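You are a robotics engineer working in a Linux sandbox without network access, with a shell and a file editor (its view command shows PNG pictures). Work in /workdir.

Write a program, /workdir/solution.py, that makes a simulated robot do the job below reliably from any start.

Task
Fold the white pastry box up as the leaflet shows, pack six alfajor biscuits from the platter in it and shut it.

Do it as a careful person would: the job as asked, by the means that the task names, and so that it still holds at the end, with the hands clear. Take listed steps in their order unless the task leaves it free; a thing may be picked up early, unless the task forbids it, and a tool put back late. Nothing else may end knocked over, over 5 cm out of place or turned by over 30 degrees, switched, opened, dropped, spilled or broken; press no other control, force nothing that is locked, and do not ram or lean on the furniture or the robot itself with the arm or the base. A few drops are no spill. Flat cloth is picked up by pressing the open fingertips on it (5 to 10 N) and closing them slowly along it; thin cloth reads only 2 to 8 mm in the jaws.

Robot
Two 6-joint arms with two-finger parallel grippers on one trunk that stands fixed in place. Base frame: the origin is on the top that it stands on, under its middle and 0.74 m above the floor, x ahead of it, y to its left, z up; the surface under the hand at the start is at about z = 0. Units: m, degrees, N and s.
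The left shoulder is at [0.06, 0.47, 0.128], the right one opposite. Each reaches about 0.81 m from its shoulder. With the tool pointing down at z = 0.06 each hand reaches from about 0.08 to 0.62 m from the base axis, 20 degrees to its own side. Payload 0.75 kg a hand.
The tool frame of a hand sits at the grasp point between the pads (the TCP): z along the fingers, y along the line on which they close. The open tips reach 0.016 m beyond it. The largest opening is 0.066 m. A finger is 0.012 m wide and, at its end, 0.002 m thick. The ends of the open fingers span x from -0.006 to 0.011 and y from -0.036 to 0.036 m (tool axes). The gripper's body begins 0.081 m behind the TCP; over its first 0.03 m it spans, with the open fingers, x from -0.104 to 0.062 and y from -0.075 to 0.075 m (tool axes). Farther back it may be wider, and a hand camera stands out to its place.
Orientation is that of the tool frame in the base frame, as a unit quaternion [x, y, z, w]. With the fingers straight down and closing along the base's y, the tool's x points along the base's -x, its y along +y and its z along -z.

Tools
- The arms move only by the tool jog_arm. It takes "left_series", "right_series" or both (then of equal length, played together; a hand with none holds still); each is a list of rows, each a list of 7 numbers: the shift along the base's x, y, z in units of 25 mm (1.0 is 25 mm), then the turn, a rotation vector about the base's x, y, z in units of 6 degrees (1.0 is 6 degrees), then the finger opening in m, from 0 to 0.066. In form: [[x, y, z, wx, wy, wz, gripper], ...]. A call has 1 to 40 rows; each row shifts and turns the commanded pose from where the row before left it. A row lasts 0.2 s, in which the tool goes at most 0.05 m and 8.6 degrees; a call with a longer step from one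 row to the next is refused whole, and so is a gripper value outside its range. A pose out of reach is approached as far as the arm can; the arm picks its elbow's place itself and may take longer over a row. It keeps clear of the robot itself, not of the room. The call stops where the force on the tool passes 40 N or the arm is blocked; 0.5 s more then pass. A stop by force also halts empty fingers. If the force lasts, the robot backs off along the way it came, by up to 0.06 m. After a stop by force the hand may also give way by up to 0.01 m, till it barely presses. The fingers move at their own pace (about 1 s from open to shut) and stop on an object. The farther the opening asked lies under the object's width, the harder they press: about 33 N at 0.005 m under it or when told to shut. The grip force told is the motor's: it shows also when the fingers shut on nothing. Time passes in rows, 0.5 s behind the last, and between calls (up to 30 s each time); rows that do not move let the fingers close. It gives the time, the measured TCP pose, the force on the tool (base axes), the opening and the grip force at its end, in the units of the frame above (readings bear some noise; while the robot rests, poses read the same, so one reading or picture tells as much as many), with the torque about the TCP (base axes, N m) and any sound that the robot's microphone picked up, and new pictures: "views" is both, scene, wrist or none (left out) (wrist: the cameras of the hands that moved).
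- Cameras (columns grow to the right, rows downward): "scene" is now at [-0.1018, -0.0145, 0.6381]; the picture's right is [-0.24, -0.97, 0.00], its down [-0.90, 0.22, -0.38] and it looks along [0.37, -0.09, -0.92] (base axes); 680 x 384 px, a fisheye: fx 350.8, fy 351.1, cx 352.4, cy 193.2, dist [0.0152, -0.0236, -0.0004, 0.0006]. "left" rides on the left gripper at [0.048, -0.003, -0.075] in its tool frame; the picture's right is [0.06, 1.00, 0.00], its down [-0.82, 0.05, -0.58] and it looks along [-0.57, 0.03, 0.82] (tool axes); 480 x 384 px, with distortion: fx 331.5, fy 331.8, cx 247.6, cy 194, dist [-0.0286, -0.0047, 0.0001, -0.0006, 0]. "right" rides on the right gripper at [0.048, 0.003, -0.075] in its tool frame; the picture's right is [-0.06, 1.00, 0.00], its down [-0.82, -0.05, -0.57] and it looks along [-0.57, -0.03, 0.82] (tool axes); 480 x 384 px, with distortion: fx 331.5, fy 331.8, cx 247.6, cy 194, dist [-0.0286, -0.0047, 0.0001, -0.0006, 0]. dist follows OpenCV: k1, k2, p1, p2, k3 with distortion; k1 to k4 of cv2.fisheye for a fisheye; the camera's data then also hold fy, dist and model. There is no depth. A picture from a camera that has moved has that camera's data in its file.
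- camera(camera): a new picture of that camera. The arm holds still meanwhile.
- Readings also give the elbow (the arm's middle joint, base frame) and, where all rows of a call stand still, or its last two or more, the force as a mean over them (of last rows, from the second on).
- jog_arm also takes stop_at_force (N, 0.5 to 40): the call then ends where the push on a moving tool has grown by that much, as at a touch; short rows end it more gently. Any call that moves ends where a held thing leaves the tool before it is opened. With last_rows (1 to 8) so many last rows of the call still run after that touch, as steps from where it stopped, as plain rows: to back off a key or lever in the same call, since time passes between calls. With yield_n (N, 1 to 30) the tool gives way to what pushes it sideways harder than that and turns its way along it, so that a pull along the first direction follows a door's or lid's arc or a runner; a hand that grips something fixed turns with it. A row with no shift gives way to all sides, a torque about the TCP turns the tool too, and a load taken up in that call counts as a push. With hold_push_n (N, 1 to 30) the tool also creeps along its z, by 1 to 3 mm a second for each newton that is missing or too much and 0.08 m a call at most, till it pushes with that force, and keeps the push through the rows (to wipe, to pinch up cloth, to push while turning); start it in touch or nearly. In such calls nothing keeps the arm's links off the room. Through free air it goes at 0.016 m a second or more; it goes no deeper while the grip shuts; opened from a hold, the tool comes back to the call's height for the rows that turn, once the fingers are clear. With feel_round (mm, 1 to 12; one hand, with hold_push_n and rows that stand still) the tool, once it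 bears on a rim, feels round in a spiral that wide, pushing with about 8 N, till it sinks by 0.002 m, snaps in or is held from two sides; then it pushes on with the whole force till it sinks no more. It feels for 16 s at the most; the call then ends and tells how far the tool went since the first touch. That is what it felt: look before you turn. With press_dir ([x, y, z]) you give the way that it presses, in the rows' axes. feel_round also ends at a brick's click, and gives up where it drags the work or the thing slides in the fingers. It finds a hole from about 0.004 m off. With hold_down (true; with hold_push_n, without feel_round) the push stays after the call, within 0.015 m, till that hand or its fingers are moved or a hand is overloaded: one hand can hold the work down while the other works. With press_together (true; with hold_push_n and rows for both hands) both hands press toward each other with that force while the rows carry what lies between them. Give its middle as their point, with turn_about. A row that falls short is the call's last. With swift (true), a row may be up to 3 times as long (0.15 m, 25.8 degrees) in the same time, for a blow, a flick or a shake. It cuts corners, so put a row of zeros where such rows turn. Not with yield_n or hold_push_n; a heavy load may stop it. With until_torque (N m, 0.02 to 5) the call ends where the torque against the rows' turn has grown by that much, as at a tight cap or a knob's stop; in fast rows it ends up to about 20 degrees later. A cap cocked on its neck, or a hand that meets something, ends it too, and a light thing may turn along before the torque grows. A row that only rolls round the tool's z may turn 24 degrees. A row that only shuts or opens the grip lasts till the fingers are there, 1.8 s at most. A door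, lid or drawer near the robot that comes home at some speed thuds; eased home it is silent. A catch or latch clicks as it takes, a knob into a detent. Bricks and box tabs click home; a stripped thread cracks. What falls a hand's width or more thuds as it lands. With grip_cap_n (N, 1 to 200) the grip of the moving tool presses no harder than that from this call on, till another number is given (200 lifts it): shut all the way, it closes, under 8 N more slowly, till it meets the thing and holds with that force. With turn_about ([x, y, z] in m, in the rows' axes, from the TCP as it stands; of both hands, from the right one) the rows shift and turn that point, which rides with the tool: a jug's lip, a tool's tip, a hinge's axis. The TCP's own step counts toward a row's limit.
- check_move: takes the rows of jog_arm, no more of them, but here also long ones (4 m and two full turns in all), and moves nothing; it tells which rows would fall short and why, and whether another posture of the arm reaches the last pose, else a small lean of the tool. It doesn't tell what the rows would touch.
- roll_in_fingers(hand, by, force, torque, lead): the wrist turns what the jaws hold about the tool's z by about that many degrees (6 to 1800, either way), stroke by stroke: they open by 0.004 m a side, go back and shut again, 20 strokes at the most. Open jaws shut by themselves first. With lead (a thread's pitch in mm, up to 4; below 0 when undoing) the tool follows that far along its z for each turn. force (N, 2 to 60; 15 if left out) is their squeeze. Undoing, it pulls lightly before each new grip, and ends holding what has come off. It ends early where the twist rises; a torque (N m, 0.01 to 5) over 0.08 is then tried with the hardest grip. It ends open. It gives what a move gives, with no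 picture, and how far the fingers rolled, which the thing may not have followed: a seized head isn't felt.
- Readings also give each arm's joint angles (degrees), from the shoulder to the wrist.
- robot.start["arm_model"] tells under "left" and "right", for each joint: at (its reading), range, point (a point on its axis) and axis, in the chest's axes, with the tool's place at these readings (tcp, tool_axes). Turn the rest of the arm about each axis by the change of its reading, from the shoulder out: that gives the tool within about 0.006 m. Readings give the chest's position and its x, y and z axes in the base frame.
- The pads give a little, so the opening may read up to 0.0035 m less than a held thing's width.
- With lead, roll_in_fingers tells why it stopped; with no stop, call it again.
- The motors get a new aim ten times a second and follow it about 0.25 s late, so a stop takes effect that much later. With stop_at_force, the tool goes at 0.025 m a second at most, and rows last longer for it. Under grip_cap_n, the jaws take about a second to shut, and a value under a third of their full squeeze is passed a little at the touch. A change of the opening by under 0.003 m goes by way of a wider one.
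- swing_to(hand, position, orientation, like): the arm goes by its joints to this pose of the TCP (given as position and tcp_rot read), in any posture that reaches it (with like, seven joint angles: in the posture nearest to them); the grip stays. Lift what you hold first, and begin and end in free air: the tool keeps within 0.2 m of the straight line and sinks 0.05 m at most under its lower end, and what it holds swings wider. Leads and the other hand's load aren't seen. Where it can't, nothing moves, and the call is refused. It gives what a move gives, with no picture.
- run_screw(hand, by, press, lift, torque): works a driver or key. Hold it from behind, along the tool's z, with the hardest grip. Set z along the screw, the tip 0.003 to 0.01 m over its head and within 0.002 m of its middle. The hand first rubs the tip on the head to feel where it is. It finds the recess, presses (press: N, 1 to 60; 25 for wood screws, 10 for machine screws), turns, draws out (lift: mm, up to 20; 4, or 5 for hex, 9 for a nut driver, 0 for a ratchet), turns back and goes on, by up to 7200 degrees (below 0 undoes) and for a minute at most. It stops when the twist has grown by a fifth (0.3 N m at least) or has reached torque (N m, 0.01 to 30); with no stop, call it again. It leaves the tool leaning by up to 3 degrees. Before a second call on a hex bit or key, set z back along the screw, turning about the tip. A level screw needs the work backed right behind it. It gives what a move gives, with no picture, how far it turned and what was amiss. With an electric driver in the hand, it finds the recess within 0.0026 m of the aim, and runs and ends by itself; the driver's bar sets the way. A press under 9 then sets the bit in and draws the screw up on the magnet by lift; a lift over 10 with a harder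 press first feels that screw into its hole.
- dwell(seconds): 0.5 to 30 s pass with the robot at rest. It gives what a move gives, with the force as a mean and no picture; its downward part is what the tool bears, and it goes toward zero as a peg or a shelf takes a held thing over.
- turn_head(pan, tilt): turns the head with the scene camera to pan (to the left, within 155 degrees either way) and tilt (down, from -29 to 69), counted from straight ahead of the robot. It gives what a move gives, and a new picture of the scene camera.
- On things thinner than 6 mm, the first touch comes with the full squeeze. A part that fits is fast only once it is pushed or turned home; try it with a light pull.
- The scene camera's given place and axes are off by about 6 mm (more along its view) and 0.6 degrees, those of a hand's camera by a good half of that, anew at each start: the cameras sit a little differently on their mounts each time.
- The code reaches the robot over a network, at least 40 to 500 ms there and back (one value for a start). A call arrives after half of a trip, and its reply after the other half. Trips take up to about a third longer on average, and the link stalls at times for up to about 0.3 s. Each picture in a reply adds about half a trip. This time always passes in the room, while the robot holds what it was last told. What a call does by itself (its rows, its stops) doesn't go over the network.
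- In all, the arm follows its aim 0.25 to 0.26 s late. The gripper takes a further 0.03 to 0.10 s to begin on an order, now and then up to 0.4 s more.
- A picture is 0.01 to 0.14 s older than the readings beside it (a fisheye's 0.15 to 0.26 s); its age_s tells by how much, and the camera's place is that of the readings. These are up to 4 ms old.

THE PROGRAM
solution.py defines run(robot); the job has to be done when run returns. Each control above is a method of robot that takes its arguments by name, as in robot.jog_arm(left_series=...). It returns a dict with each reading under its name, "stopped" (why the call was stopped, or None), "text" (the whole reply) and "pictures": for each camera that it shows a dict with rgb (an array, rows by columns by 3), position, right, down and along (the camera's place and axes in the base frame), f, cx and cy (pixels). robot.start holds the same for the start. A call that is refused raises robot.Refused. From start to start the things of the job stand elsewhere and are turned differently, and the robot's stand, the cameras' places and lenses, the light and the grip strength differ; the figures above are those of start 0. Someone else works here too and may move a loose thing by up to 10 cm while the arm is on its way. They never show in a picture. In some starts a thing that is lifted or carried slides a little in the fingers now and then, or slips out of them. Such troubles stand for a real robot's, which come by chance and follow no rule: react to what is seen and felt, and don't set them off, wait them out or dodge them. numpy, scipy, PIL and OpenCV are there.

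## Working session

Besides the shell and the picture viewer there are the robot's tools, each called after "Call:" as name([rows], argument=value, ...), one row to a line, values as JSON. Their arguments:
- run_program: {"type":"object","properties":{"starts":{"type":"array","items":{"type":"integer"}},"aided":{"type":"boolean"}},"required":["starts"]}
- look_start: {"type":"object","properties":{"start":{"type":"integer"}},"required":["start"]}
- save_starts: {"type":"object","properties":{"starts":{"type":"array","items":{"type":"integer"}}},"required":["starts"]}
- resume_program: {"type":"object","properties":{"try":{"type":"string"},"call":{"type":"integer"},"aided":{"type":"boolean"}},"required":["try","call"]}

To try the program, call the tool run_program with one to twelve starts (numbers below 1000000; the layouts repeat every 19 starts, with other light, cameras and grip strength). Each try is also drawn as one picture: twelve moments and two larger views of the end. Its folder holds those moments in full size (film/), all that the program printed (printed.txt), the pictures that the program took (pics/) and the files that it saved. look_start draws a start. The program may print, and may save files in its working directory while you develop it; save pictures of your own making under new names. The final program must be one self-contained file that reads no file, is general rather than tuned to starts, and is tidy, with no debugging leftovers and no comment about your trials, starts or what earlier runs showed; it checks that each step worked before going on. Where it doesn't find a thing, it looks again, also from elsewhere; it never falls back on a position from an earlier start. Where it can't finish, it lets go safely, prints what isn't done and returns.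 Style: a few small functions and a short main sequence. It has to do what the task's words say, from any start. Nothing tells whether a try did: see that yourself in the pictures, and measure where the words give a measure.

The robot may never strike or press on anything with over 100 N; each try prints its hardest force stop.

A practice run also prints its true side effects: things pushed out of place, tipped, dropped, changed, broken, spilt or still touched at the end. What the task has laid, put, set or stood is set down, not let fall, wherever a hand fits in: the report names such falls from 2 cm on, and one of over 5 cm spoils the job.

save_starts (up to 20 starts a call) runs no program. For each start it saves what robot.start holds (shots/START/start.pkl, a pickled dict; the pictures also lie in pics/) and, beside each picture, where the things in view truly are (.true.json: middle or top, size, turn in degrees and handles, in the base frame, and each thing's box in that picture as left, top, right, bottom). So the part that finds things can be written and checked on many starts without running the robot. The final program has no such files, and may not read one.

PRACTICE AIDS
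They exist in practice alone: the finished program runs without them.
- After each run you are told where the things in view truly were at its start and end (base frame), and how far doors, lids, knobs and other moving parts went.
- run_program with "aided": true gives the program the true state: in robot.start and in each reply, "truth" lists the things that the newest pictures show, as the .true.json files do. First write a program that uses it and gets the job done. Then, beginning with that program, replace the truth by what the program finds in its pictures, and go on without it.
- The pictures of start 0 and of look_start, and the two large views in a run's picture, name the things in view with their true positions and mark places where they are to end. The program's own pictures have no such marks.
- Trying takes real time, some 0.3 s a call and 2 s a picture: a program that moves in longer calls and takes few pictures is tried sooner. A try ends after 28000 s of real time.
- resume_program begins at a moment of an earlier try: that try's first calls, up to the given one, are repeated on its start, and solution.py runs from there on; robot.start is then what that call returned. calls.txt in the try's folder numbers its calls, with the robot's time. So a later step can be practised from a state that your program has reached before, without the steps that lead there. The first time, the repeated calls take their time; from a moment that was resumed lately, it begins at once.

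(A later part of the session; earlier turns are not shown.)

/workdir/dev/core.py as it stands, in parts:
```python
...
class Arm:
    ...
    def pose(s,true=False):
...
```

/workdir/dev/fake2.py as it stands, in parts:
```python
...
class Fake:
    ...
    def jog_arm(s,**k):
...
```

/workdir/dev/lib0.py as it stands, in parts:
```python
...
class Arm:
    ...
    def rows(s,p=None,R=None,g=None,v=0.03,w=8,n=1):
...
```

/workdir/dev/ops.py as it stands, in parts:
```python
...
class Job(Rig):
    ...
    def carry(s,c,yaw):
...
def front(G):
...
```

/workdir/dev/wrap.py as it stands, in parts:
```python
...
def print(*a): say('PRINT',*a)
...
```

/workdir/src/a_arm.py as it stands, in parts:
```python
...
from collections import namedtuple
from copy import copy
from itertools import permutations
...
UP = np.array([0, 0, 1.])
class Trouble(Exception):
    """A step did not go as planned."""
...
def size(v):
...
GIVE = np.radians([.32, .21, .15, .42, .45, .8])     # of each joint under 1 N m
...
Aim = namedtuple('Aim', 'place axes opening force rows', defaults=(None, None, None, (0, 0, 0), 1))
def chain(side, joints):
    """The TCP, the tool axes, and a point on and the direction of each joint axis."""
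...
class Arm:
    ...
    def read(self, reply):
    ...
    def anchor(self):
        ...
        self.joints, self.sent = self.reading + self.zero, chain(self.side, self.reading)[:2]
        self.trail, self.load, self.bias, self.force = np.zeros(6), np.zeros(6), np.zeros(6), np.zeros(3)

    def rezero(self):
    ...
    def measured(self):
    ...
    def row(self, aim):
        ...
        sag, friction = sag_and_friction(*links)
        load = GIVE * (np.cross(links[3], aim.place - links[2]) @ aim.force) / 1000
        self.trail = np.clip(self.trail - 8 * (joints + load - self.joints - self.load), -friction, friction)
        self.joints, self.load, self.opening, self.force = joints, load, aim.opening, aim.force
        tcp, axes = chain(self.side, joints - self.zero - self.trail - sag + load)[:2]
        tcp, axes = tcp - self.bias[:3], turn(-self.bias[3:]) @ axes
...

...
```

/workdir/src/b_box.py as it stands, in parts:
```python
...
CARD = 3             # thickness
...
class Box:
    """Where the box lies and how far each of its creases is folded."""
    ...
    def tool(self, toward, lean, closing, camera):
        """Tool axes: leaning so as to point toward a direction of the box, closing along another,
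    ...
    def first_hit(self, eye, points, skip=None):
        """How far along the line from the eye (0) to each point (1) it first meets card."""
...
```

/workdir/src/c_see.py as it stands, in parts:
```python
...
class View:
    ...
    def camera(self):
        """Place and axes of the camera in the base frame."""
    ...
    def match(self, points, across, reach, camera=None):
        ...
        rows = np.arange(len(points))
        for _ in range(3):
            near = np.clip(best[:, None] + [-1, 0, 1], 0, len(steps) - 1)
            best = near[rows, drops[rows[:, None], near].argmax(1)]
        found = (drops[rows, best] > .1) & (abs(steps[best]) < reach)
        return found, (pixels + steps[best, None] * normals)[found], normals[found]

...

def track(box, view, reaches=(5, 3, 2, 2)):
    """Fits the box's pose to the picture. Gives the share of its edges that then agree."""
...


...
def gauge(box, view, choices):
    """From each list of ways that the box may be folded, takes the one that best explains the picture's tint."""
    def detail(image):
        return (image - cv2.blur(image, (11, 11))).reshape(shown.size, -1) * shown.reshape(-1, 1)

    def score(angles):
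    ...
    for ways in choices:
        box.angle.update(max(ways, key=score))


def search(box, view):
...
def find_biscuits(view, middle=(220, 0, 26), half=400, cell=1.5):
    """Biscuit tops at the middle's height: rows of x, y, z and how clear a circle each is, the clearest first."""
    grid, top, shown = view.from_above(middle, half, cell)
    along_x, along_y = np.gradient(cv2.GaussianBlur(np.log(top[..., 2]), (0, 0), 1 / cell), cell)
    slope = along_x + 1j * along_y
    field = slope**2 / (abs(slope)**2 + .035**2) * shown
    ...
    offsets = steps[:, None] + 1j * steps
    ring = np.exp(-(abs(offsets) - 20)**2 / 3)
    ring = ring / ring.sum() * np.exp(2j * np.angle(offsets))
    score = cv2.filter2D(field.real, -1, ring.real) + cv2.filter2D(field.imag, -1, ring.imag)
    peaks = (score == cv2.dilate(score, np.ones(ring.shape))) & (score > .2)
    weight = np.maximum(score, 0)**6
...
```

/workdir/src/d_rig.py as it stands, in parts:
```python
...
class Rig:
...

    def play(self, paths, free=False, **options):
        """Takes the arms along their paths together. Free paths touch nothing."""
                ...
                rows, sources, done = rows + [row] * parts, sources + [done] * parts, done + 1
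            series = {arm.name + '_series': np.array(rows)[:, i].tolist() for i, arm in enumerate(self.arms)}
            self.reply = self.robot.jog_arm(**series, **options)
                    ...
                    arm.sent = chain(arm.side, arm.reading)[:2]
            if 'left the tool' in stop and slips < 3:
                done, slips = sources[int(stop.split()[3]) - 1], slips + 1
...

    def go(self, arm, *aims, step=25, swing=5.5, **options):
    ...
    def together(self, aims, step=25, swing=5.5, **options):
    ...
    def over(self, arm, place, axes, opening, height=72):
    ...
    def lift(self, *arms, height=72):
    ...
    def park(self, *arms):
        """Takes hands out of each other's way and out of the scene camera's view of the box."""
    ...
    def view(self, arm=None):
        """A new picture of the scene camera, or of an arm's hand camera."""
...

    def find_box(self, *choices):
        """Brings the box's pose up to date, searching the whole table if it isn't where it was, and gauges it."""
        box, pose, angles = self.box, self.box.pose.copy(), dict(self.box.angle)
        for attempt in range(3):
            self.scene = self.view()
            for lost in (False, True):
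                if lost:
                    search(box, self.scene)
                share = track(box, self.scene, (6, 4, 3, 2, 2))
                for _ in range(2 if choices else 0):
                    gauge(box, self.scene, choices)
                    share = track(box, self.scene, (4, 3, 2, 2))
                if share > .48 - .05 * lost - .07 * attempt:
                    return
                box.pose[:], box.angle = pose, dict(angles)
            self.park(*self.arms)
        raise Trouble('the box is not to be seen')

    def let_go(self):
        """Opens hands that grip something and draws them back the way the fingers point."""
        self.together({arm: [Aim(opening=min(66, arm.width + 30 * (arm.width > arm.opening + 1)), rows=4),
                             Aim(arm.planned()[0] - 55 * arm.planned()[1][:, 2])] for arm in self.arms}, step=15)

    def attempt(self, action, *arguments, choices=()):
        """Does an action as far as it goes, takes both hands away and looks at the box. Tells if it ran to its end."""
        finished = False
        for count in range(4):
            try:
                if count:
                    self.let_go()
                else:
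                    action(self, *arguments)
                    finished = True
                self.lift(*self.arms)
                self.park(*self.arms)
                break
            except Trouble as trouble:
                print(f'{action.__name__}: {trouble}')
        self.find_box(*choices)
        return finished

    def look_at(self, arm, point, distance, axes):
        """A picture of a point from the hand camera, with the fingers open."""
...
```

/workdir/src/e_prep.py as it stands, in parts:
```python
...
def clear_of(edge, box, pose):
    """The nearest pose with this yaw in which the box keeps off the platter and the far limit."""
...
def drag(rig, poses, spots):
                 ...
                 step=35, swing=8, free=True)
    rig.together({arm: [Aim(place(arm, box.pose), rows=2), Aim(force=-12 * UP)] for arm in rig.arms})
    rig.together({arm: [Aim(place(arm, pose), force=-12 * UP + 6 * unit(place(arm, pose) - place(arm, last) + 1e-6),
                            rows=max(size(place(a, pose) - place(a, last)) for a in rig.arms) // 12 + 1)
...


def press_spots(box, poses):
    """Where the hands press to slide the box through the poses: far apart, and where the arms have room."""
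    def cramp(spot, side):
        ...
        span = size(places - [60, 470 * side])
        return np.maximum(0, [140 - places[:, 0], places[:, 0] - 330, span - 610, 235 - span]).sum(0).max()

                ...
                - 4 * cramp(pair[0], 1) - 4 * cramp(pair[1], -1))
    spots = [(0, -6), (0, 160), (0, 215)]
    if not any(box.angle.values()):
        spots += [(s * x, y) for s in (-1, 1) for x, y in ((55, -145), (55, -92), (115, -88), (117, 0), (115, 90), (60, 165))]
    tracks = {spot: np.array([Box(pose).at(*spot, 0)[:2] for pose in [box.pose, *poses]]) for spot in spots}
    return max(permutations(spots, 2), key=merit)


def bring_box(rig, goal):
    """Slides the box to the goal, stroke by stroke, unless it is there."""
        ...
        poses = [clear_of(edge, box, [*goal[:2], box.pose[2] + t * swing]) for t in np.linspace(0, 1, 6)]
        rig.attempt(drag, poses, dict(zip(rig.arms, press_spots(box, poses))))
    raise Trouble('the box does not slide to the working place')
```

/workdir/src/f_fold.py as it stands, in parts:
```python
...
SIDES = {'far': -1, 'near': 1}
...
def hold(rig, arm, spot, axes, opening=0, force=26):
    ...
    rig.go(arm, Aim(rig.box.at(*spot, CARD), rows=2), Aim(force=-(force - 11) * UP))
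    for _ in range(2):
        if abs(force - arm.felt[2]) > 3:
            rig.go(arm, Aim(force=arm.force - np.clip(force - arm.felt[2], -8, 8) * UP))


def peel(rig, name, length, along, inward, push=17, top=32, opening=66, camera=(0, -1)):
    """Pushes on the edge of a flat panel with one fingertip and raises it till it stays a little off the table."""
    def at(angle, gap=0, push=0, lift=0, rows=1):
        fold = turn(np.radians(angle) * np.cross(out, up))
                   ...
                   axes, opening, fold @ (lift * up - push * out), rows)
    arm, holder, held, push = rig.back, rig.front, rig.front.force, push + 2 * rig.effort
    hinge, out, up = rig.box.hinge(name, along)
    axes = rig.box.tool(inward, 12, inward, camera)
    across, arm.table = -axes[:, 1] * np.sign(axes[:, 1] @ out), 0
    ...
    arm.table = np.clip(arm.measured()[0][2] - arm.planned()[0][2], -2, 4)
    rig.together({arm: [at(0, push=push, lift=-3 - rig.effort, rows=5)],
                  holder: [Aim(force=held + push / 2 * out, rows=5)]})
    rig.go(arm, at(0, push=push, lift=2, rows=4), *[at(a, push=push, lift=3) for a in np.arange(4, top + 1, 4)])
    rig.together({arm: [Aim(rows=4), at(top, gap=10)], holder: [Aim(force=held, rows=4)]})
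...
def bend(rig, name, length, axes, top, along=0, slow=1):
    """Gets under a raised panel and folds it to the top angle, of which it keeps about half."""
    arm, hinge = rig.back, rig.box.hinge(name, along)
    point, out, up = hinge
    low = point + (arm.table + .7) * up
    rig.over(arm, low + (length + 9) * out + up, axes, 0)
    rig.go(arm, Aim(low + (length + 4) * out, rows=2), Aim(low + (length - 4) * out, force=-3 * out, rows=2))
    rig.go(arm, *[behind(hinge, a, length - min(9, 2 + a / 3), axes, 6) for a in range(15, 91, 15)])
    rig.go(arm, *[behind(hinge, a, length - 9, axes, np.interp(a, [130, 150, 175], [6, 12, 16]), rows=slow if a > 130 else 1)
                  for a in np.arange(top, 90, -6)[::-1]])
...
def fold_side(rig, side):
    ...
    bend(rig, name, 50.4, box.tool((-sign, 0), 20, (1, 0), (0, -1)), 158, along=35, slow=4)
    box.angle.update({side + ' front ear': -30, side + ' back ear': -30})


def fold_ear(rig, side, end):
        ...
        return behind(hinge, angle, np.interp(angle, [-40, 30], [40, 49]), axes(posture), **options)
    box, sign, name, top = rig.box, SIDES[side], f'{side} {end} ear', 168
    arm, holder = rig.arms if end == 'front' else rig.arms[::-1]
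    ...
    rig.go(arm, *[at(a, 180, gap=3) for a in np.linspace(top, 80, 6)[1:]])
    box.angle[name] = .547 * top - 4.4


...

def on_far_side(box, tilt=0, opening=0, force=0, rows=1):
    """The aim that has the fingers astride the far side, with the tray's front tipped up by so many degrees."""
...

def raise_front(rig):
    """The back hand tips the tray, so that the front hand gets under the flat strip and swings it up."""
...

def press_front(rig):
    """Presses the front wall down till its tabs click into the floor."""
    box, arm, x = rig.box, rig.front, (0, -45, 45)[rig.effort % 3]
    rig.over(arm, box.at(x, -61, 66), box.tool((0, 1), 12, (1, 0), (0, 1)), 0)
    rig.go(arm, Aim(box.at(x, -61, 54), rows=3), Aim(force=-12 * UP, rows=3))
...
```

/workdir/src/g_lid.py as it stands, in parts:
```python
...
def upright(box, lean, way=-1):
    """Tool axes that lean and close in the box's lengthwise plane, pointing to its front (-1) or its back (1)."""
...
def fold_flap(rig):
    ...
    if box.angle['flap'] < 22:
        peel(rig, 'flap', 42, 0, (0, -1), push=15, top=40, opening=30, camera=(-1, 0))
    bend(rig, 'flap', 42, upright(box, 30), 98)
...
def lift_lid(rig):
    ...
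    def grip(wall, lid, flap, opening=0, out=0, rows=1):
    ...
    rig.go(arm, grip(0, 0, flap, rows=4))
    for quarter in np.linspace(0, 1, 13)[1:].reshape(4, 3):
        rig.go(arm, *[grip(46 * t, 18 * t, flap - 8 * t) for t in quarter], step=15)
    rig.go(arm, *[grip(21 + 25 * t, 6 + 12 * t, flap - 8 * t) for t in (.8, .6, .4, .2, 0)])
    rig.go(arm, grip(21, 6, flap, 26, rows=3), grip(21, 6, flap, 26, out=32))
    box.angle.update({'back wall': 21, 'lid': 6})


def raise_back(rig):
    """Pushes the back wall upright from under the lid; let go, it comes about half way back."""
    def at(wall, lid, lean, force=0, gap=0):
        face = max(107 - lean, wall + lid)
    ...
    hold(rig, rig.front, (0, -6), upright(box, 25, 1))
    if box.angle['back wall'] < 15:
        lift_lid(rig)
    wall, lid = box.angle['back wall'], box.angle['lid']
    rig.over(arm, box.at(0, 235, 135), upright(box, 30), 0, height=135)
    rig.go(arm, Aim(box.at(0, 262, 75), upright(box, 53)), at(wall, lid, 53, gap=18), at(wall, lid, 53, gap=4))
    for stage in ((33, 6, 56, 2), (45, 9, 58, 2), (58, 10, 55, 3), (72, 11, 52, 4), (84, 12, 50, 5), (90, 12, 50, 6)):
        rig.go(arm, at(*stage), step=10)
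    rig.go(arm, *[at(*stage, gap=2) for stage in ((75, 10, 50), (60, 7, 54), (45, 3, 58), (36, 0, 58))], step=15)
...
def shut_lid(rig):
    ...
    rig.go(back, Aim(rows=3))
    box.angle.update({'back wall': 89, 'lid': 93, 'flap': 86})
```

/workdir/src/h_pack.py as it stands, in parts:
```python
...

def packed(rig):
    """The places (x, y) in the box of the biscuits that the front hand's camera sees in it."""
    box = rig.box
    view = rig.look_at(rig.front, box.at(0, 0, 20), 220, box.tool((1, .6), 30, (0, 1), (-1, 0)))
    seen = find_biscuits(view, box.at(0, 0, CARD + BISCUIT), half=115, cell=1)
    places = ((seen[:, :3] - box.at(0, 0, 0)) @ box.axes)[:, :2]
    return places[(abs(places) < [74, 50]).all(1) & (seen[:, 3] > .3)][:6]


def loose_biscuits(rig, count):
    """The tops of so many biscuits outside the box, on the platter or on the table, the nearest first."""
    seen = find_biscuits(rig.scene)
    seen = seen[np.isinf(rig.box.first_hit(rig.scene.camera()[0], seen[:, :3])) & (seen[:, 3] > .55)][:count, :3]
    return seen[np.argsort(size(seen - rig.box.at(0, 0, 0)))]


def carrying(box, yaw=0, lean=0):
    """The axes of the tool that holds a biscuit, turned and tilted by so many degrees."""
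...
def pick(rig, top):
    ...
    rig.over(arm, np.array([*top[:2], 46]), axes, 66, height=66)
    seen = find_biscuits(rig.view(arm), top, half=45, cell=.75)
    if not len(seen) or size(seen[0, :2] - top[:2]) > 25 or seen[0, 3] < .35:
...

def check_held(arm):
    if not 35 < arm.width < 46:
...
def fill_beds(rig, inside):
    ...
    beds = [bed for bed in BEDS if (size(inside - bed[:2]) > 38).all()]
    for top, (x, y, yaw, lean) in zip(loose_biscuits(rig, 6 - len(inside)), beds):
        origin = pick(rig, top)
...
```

View /workdir/view/a.png

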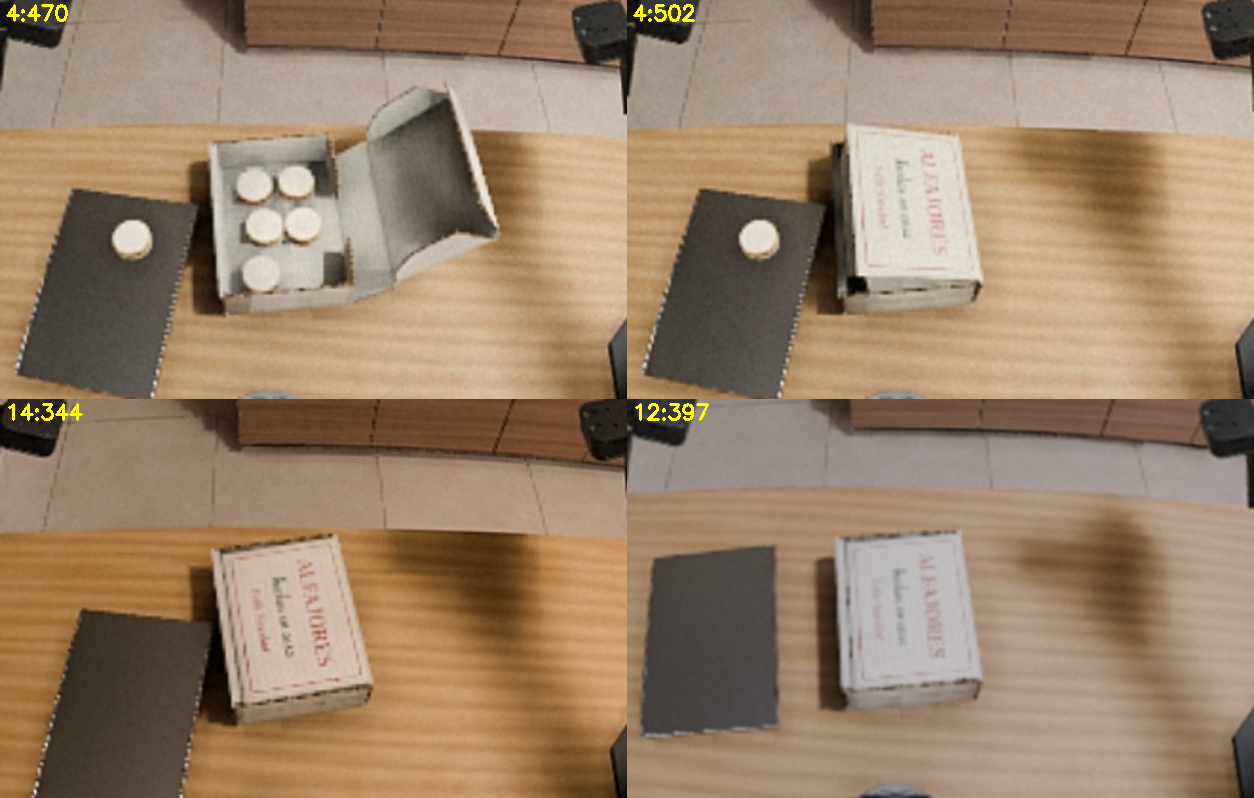

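```bash
cd /workdir; cp -r src /tmp/src_053; python3 - <<'E'
import re
def sub(f,a,b):
    s=open(f'src/{f}').read(); assert s.count(a)==1,(f,a,s.count(a)); open(f'src/{f}','w').write(s.replace(a,b))
def between(f,a,z,b):
    s=open(f'src/{f}').read(); i=s.index(a); j=s.index(z,i) if z else len(s); open(f'src/{f}','w').write(s[:i]+b+s[j:])
# seeing
sub('c_see.py','''takes the one that best explains the picture's tint."""''','''takes the one that best explains the picture's tint.
    Gives how much of it the box then explains."""''')
sub('c_see.py','''        box.angle.update(max(ways, key=score))
''','''        box.angle.update(max(ways, key=score))
    return score({})
''')
sub('c_see.py','''    along_x, along_y = np.gradient(cv2.GaussianBlur(np.log(top[..., 2]), (0, 0), 1 / cell), cell)
''','''    along_x, along_y = np.gradient(cv2.GaussianBlur(np.log(top) @ [-3, 0, 4], (0, 0), 1 / cell), cell)
''')
sub('c_see.py','''    ring = np.exp(-(abs(offsets) - 20)**2 / 3)
''','''    ring, plain = np.exp(-(abs(offsets) - 19)**2 / 3), abs(offsets) < 14
''')
sub('c_see.py','''    score = cv2.filter2D(field.real, -1, ring.real) + cv2.filter2D(field.imag, -1, ring.imag)
''','''    score = (cv2.filter2D(field.real, -1, ring.real) + cv2.filter2D(field.imag, -1, ring.imag)
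             - cv2.filter2D(abs(field), -1, plain / plain.sum()))
''')
# rig
between('d_rig.py','''            series = {arm.name''','''            if 'left the tool' in stop''','''            stop = self.jog(np.array(rows), options)
''')
sub('d_rig.py','''    def play(self''','''    def jog(self, rows, options):
        """Sends rows for both arms. Gives the reason if they were not played to their end."""
        try:
            series = {arm.name + '_series': rows[:, i].tolist() for i, arm in enumerate(self.arms)}
            self.reply = self.robot.jog_arm(**series, **options)
        except self.robot.Refused as refusal:
            return f'refused: {refusal}'
        self.clicks += str(self.reply.get('heard')).count('click')
        stop = self.reply['stopped'] or ' '.join(key for key in self.reply if 'reach' in key)
        for arm in self.arms:
            arm.read(self.reply)
            if stop:
                arm.sent = chain(arm.side, arm.reading)[:2]
        return stop

    def play(self''')
between('d_rig.py','    def find_box','    def let_go','''    def find_box(self, *choices):
        """Brings the box's pose up to date, searching the whole table if it isn't where it was, and gauges it."""
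        def fitted(*beginnings):
            box = deepcopy(self.box)
            for begin_with in beginnings:
                begin_with(box, self.scene)
            for _ in range(2):
                gauge(box, self.scene, choices)
                share = track(box, self.scene, (4, 3, 2, 2))
            return gauge(box, self.scene, ()), share, box
        for least in (.42, .33, .25):
            self.scene = self.view()
            fits = [fitted(), fitted(track)]
            if max(share for _, share, _ in fits) < .55:
                fits.append(fitted(search, track))
            _, share, box = max(fits, key=lambda fit: fit[0])
            if share > least:
                self.box = box
                return
            self.park(*self.arms)
        raise Trouble('the box is not to be seen')

''')
sub('c_see.py','def track(box, view, reaches=(5, 3, 2, 2)):','def track(box, view, reaches=(6, 4, 3, 2, 2)):')
sub('a_arm.py','from copy import copy','from copy import copy, deepcopy')
sub('d_rig.py','''                self.box = box
''','''                self.box.pose[:], self.box.angle = box.pose, box.angle
''')
between('d_rig.py','    def attempt','    def look_at','''    def attempt(self, action, *arguments, choices=()):
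        """Does an action as far as it goes, takes both hands away and looks at the box. Tells what stopped it."""
        troubles = ''
        for _ in range(4):
            try:
                if troubles:
                    self.let_go()
                else:
                    action(self, *arguments)
                self.lift(*self.arms)
                self.park(*self.arms)
                break
            except Trouble as trouble:
                print(f'{action.__name__.replace("_", " ")}: {trouble}')
                troubles += str(trouble)
        self.find_box(*choices)
        return troubles

''')
# moving the box
sub('e_prep.py','Aim(force=-12 * UP)]','Aim(force=-10 * UP)]')
sub('e_prep.py','force=-12 * UP + 6 * unit','force=-10 * UP + 4 * unit')
sub('e_prep.py','235 - span','255 - span')
sub('e_prep.py','''    spots = [(0, -6), (0, 160), (0, 215)]
    if not any(box.angle.values()):
        spots += [(s * x, y) for s in (-1, 1) for x, y in ((55, -145), (55, -92), (115, -88), (117, 0), (115, 90), (60, 165))]
''','''    spots = [(0, -6), (0, 160), (0, 215)]
    spots += [(s * x, y) for s in (-1, 1) for x, y in ((55, -145), (55, -92), (115, -88), (117, 0), (115, 90), (60, 165))]
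''')
s=open('src/f_fold.py').read(); i=s.index('def on_far_side'); j=s.index('def raise_front'); ofs=s[i:j]; open('src/f_fold.py','w').write(s[:i]+s[j:])
sub('e_prep.py','def bring_box',ofs+'''def carry(rig, pose):
    """Takes the box by its upright far side and draws it to the pose."""
    box, arm = rig.box, rig.back
    start, end = on_far_side(box), on_far_side(Box(pose))
    rig.over(arm, start.place, start.axes, 40)
    rig.go(arm, Aim(opening=0, rows=6))
    rig.go(arm, Aim(start.place + 4 * UP, rows=2), Aim(end.place + 4 * UP, end.axes, rows=4), Aim(end.place + UP, rows=2),
           step=12, swing=3)
    box.pose[:] = pose
    rig.go(arm, Aim(opening=30, rows=4))


def bring_box''')
sub('e_prep.py','''        rig.attempt(drag, poses, dict(zip(rig.arms, press_spots(box, poses))))
''','''        if box.angle['far side'] > 60:
            rig.attempt(carry, clear_of(edge, box, goal))
        else:
            rig.attempt(drag, poses, dict(zip(rig.arms, press_spots(box, poses))))
''')
# folding
between('f_fold.py','''    for _ in range(2):
        if abs(force''','\n\ndef peel','''    for _ in range(2):
        lack = force - arm.felt[2]
        if not -5 < lack < 3:      # a slight easing is enough, as it reverses the joints' friction
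            rig.go(arm, Aim(force=arm.force - np.clip(lack, lack / 9, 8) * UP))
''')
between('f_fold.py','''    rig.together({arm: [at(0, push=push, lift=-3''','''    rig.go(arm, at(0, push=push, lift=2''','''    for rows in (5, 2):
        rig.together({arm: [at(0, push=push, lift=-3 - rig.effort, rows=rows)],
                      holder: [Aim(force=held + push / 2 * out, rows=rows)]})
        lack = target - arm.felt @ out
        if lack < 2:
            break
        push += min(lack, 7) * (rows > 2)
''')
sub('f_fold.py','''    arm, holder, held, push = rig.back, rig.front, rig.front.force, push + 2 * rig.effort
''','''    arm, holder, held, push = rig.back, rig.front, rig.front.force, push + 2 * rig.effort
    target = push + 4
''')
sub('f_fold.py','''    arm, hinge = rig.back, rig.box.hinge(name, along)
    point, out, up = hinge
    low = point + (arm.table + .7) * up
''','''    arm = rig.back
    point, out, up = rig.box.hinge(name, along)
    hinge, low = (point + arm.table * up, out, up), point + (arm.table + .7) * up
''')
sub('f_fold.py','[6, 12, 16]','[6, 11, 12]')
sub('f_fold.py','''    box.angle.update({side + ' front ear': -30, side + ' back ear': -30})
''','')
sub('f_fold.py','def press_front','''def seat_front(rig):
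    """Squeezes the double wall lightly and slides the fingers down it, which draws the tabs into their slots."""
    box, arm = rig.box, rig.front
    rig.over(arm, box.at(0, -63, 32), box.tool((0, 1), 2, (0, 1), (-1, 0)), 36)
    rig.go(arm, Aim(opening=0), Aim(rows=6), grip_cap_n=12)
    rig.go(arm, Aim(box.at(0, -63, 14), force=-8 * UP), step=4)
    rig.go(arm, Aim(opening=30, rows=4), grip_cap_n=200)


def press_front''')
sub('f_fold.py','''    box, arm, x = rig.box, rig.front, (0, -45, 45)[rig.effort % 3]
''','''    box, arm, x = rig.box, rig.front, (0, 0, -45, 45)[rig.effort % 4]
    if rig.effort:
        seat_front(rig)
''')
# lid
between('g_lid.py','''    for quarter in np.linspace''','\n\ndef raise_back','''    for quarter in np.linspace(0, 1, 13)[1:].reshape(4, 3):
        rig.go(arm, *[grip(52 * t, 18 * t, flap - 8 * t) for t in quarter], step=15)
    rig.go(arm, *[grip(19 + 33 * t, 5 + 13 * t, flap - 8 * t) for t in (.8, .6, .4, .2, 0)])
    rig.go(arm, grip(19, 5, flap, 26, rows=3), grip(19, 5, flap, 26, out=32))
    box.angle.update({'back wall': 17, 'lid': 4})
''')
between('g_lid.py','''    rig.go(arm, Aim(box.at(0, 262, 75)''','''        rig.go(arm, at(*stage), step=10)''','''    rig.go(arm, Aim(box.at(0, 266, 80), upright(box, 53)), Aim(box.at(0, 256, 26)), Aim(box.at(0, 212, 22)))
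    for stage in ((26, 5, 53, 1), (33, 6, 56, 2), (45, 9, 58, 2), (58, 10, 55, 3), (72, 11, 52, 4), (84, 12, 50, 5),
                  (90, 12, 50, 6)):
''')
sub('g_lid.py','''    wall, lid = box.angle['back wall'], box.angle['lid']
    rig.over(arm, box.at(0, 235, 135)''','''    rig.over(arm, box.at(0, 250, 135)''')
sub('g_lid.py',"if box.angle['back wall'] < 15:","if box.angle['back wall'] + box.angle['lid'] < 19:")
E
sed -n '/^def peel/,/^def behind/p' src/f_fold.py
```

```text
def peel(rig, name, length, along, inward, push=17, top=32, opening=66, camera=(0, -1)):
    """Pushes on the edge of a flat panel with one fingertip and raises it till it stays a little off the table."""
    def at(angle, gap=0, push=0, lift=0, rows=1):
        fold = turn(np.radians(angle) * np.cross(out, up))
        return Aim(hinge + fold @ ((length + gap) * out) + (arm.table - CARD / 2) * up + opening / 2 * across,
                   axes, opening, fold @ (lift * up - push * out), rows)
    arm, holder, held, push = rig.back, rig.front, rig.front.force, push + 2 * rig.effort
    target = push + 4
    hinge, out, up = rig.box.hinge(name, along)
    axes = rig.box.tool(inward, 12, inward, camera)
    across, arm.table = -axes[:, 1] * np.sign(axes[:, 1] @ out), 0
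    rig.over(arm, at(0, gap=7).place + 7 * up, axes, opening)
    rig.go(arm, at(0, gap=6.5, lift=-4, rows=3))
    arm.table = np.clip(arm.measured()[0][2] - arm.planned()[0][2], -2, 4)
    for rows in (5, 2):
        rig.together({arm: [at(0, push=push, lift=-3 - rig.effort, rows=rows)],
                      holder: [Aim(force=held + push / 2 * out, rows=rows)]})
        lack = target - arm.felt @ out
        if lack < 2:
            break
        push += min(lack, 7) * (rows > 2)
    rig.go(arm, at(0, push=push, lift=2, rows=4), *[at(a, push=push, lift=3) for a in np.arange(4, top + 1, 4)])
    rig.together({arm: [Aim(rows=4), at(top, gap=10)], holder: [Aim(force=held, rows=4)]})


def behind(hinge, angle, radius, axes, force=0, gap=0, rows=1):
```

```bash
cd /workdir; for s in 0 1 3 4 8 12 14 16 17 18; do awk -v s=$s '/^## /{h=$2" "$3" "$4; sub("fold_","",h); n=0} /peel/ && !/over/{n++; if(n==2){f=$0; sub(/.*K\(/,"K(",f); g=$0; sub(/.* F\(/,"F(",g); k=$0; sub(/ F\(.*/,"",k); sub(/.* e\(/,"e(",k); sub(/.* f\(/,"f(",g); sub(/ g.*\|/,"",g); sub(/ g[0-9]*/,"",k); a=k" F"g} if(n==3){t=$0; sub(/.*\|/,"",t); if (h !~ /side far|wing far/) print s,h,a,"->",t}}' runs/053_start$s/log.txt; done | cut -c1-130 | sed 's/  */ /g'
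```

```text
0 side near 0 e(3.1 -0.9 1.2) f(-9 1 -4) Ff(4 8 15) NS=1 -> NS=-0
0 side near 1 e(3.6 -1.3 0.2) f(-13 -2 -4) Ff(8 0 24) -> NS=27
4 side near 0 e(1.5 -0.7 0.4) f(-14 6 -4) Ff(9 -4 22) NS=1 -> NS=0
4 side near 0 e(2.2 -0.9 0.4) f(-14 -1 -6) Ff(10 -8 26) -> 
4 side near 1 e(2.1 -0.8 0.5) f(-15 2 -3) Ff(10 -2 22) -> NS=28
4 wing near 0 e(2.0 -2.5 0.1) f(-12 0 -6) Ff(12 -12 29) -> NWg=4
4 flap 0 e(-0.4 -1.3 0.3) f(-8 -20 11) Ff(0 9 17) -> F=10
8 side near 0 e(1.2 -1.0 -0.5) f(-14 -1 -6) Ff(11 -4 28) -> NS=29
8 wing near 0 e(1.1 -0.6 -0.3) f(-15 4 -4) Ff(7 1 23) -> NWg=33
8 flap 0 e(-0.6 -1.4 0.2) f(-7 -19 12) Ff(-2 11 16) -> F=35
12 side near 0 e(3.1 -1.6 -0.1) f(-9 -1 -5) Ff(7 4 20) NS=1 -> NS=-0
12 side near 1 e(3.2 -1.3 0.3) f(-12 3 -4) Ff(8 0 22) -> 
12 side near 2 e(3.6 -2.0 0.7) f(-14 -6 -4) Ff(13 -7 26) -> NS=4
12 wing near 0 e(2.4 -1.8 0.2) f(-12 9 -0) Ff(14 -17 29) -> NWg=34
12 flap 0 e(-0.1 -1.1 0.5) f(-9 -21 14) Ff(-4 14 17) -> F=5
14 side near 0 e(1.8 -1.1 0.2) f(-12 -2 -5) Ff(8 0 23) -> NS=28
14 wing near 0 e(1.2 -1.5 0.0) f(-13 1 -4) Ff(15 -22 28) -> NWg=34
14 flap 0 e(0.7 -0.5 0.2) f(-4 -15 -1) Ff(0 5 16) -> F=9
16 side near 0 e(1.7 -2.0 0.3) f(-14 -5 1) Ff(9 -5 22) -> NS=2
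16 side near 1 e(2.7 -2.3 -0.2) f(-15 -10 7) Ff(11 -8 22) -> NS=33
16 wing near 0 e(1.4 -0.9 0.2) f(-12 5 3) Ff(5 10 22) -> NWg=3
16 flap 0 e(-0.5 -1.3 0.2) f(-10 -19 6) Ff(-1 9 17) -> 
16 flap -1 e(-0.1 4.4 1.4) f(-4 -8 1) Ff(-7 23 16) F=25 -> F=52
17 side near 0 e(2.8 -1.8 0.4) f(-12 -2 -6) Ff(7 2 21) NS=1 -> NS=28
18 side near 0 e(0.6 -0.1 0.4) f(-14 0 -5) Ff(7 3 22) NS=1 -> NS=0
18 side near 1 e(0.8 -1.7 0.3) f(-14 -5 -1) Ff(16 -15 29) -> NS=6
18 wing near 0 e(0.3 -1.1 -0.1) f(-13 2 -3) Ff(9 -7 27) -> NWg=36
18 flap 0 e(-0.3 -1.2 0.3) f(-11 -23 16) Ff(-1 6 18) -> F=4
```

```bash
cd /workdir; cat > dev/ed.py <<'E'
def sub(f,a,b):
    s=open(f'/workdir/src/{f}').read(); assert s.count(a)==1,(f,a,s.count(a)); open(f'/workdir/src/{f}','w').write(s.replace(a,b))
def between(f,a,z,b):
    s=open(f'/workdir/src/{f}').read(); assert s.count(a)==1,(f,a,s.count(a)); i=s.index(a); j=s.index(z,i) if z else len(s); open(f'/workdir/src/{f}','w').write(s[:i]+b+s[j:])
E
python3 - <<'E'
exec(open('dev/ed.py').read())
sub('a_arm.py','''        self.trail, self.load, self.bias, self.force = np.zeros(6), np.zeros(6), np.zeros(6), np.zeros(3)
''','''        self.trail, self.load, self.bias = np.zeros((3, 6))
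        self.force, self.brace = np.zeros((2, 3))      # the brace adds to a force without overcoming friction
''')
sub('a_arm.py','''        load = GIVE * (np.cross(links[3], aim.place - links[2]) @ aim.force) / 1000
''','''        self.brace *= aim.force.any()
        load, brace = GIVE * ([aim.force, self.brace] @ np.cross(links[3], aim.place - links[2]).T) / 1000
''')
sub('a_arm.py','self.trail - sag + load)[:2]','self.trail - sag + load + brace)[:2]')
between('f_fold.py','''    for _ in range(2):
        lack''','\n\ndef peel','''    for _ in range(3):
        if abs(force - arm.felt[2]) > 3:
            arm.brace[2] -= np.clip(force - arm.felt[2], -8, 8)
            rig.go(arm, Aim(force=arm.force))
''')
between('f_fold.py','''    arm, holder, held, push =''','''    hinge, out, up = rig.box.hinge(name, along)
    axes''','''    arm, push, down = rig.back, 17 + 2 * rig.effort, 3 + rig.effort
''')
sub('f_fold.py','inward, push=17, top=32','inward, top=32')
sub('g_lid.py','push=15, ','')
between('f_fold.py','''    for rows in (5, 2):''','\n\ndef behind','''    rig.front.brace += 10 * out
    rig.go(arm, at(0, push=push, lift=-down, rows=5))
    push += np.clip(push + 4 - arm.felt @ out, 0, 7)
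    rig.go(arm, at(0, push=push, lift=-down, rows=2), at(0, push=push, lift=2, rows=4),
           *[at(a, push=push, lift=3) for a in np.arange(4, top + 1, 4)])
    rig.front.brace -= 10 * out
    rig.go(arm, Aim(rows=4), at(top, gap=10))
''')
sub('f_fold.py',"name, top = rig.box, SIDES[side], f'{side} {end} ear', 168","name = rig.box, SIDES[side], f'{side} {end} ear'\n    top = 168 if end == 'front' else 173")
sub('f_fold.py',"    box.angle[name] = .547 * top - 4.4\n","    box.angle[name] = 88\n")
# lid
sub('g_lid.py','''    box.angle.update({'back wall': 89, 'lid': 93, 'flap': 86})
''','''    box.angle.update({'back wall': 89, 'lid': 93, 'flap': 86})


def press_lid(rig):
    """Presses a lid home whose flap is already in the box."""
    box, arm = rig.box, rig.front
    rig.over(arm, box.at(0, -30, 100), box.tool((0, 1), 15, (1, 0), (0, 1)), 44, height=110)
    rig.go(arm, Aim(box.at(0, -35, 49), force=-5 * UP), Aim(force=-5 * UP, rows=3), step=8)
    rig.go(arm, Aim(box.at(0, -35, 62), rows=5))
''')
# packing
between('h_pack.py','def packed','def carrying','''def packed(rig):
    """The places (x, y) in the box of the biscuits that the front hand's camera sees in it."""
    box = rig.box
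    view = rig.look_at(rig.front, box.at(0, 0, 20), 220, box.tool((1, .6), 30, (0, 1), (-1, 0)))
    seen = find_biscuits(view, box.at(0, 0, CARD + BISCUIT), half=115, cell=1)
    places = ((seen[:, :3] - box.at(0, 0, 0)) @ box.axes)[:, :2]
    return places[(abs(places) < [74, 50]).all(1) & (seen[:, 3] > .45)][:6]


def loose_biscuits(rig):
    """The tops of the biscuits outside the box, the nearest first."""
    seen = find_biscuits(rig.scene)
    seen = seen[np.isinf(rig.box.first_hit(rig.scene.camera()[0], seen[:, :3])) & (seen[:, 3] > .5), :3]
    return seen[np.argsort(size(seen - rig.box.at(0, 0, 0)))]


''')
between('h_pack.py','''    seen = find_biscuits(rig.view(arm)''','def check_held','''    view = rig.view(arm)
    seen = np.vstack([find_biscuits(view, [*top[:2], base + BISCUIT], half=45, cell=.75) for base in (PLATTER, 0)])
    seen = seen[(size(seen[:, :2] - top[:2]) < 25) & (seen[:, 3] > .35)]
    if not len(seen):
        raise Trouble('the biscuit is no longer where it was')
    place = seen[seen[:, 3].argmax(), :3] - 12 * UP
    rig.go(arm, Aim(place + 22 * UP, opening=58, rows=2), Aim(place, rows=3), free=True)
    for _ in range(3):
        if arm.width > 42:
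            rig.go(arm, Aim(opening=0), Aim(rows=4), grip_cap_n=3.5)
    return place, axes


''')
sub('h_pack.py','loose_biscuits(rig, 6 - len(inside))','loose_biscuits(rig)')
E
cat > /tmp/t4.py <<'E'
exec(open('/workdir/dev/lib.py').read())
B=pickle.load(open('/tmp/B.pkl','rb')); R={}; M=[]
for d in B:
    box=Box(d['pose']); box.angle.update(d['angle']); T=d['T']+d['off']; v=d['v']
    if d['kind']=='packed': S=find_biscuits(v,box.at(0,0,21),115,1); T=T[T[:,2]<23]; S=S[(abs((S[:,:3]-box.at(0,0,0))@box.axes)[:,:2]<[74,50]).all(1)]
    elif d['kind']=='scene': S=find_biscuits(v); T=T[T[:,2]>23]; S=S[np.isinf(box.first_hit(v.camera()[0],S[:,:3]))]
    else:
        p=v.carrier.measured()[0]; T=T[[size(T[:,:2]-p[:2]).argmin()]]; S=find_biscuits(v,T[0],45,.75)
        M.append([np.r_[find_biscuits(v,[*T[0,:2],z],45,.75)[:1,3],0][0] for z in (18,22,26,30,34)])
    ok=np.array([len(T)>0 and size(T[:,:2]-s[:2]).min()<12 for s in S],bool); r=R.setdefault(d['kind'],[[],[0]]); r[0]+=list(S[ok,3])+[0]*(len(T)-ok.sum()); r[1]+=list(S[~ok,3])
print(*[f"{n}: true {np.sort(r[0])[:4]} false {np.sort(r[1])[-2:]} |" for n,r in R.items()])
M=np.array(M); print(M.mean(0),np.sort(M[:,2]-M[:,0]),np.sort(M[:,2]-M[:,4]),sep='\n')
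E
python3 /tmp/t4.py
```

```text
scene: true [0.83 0.85 0.85 0.86] false [0.28 0.3 ] | pick: true [0.21 0.52 0.54 0.55] false [0.   0.25] | packed: true [0.61 0.62 0.63 0.65] false [0.24 0.3 ] |
[0.6  0.65 0.65 0.59 0.5 ]
[-0.05 -0.05 -0.02 -0.01  0.01  0.01  0.02  0.02  0.03  0.03  0.04  0.05  0.05  0.05  0.05  0.05  0.06  0.06  0.06  0.06  0.07  0.07  0.07  0.08  0.08  0.08  0.09  0.09  0.1   0.11  0.12]
[0.08 0.09 0.1  0.1  0.11 0.12 0.12 0.12 0.13 0.13 0.13 0.14 0.14 0.14 0.14 0.14 0.14 0.14 0.15 0.15 0.16 0.16 0.16 0.17 0.18 0.18 0.19 0.2  0.21 0.21 0.23]
```

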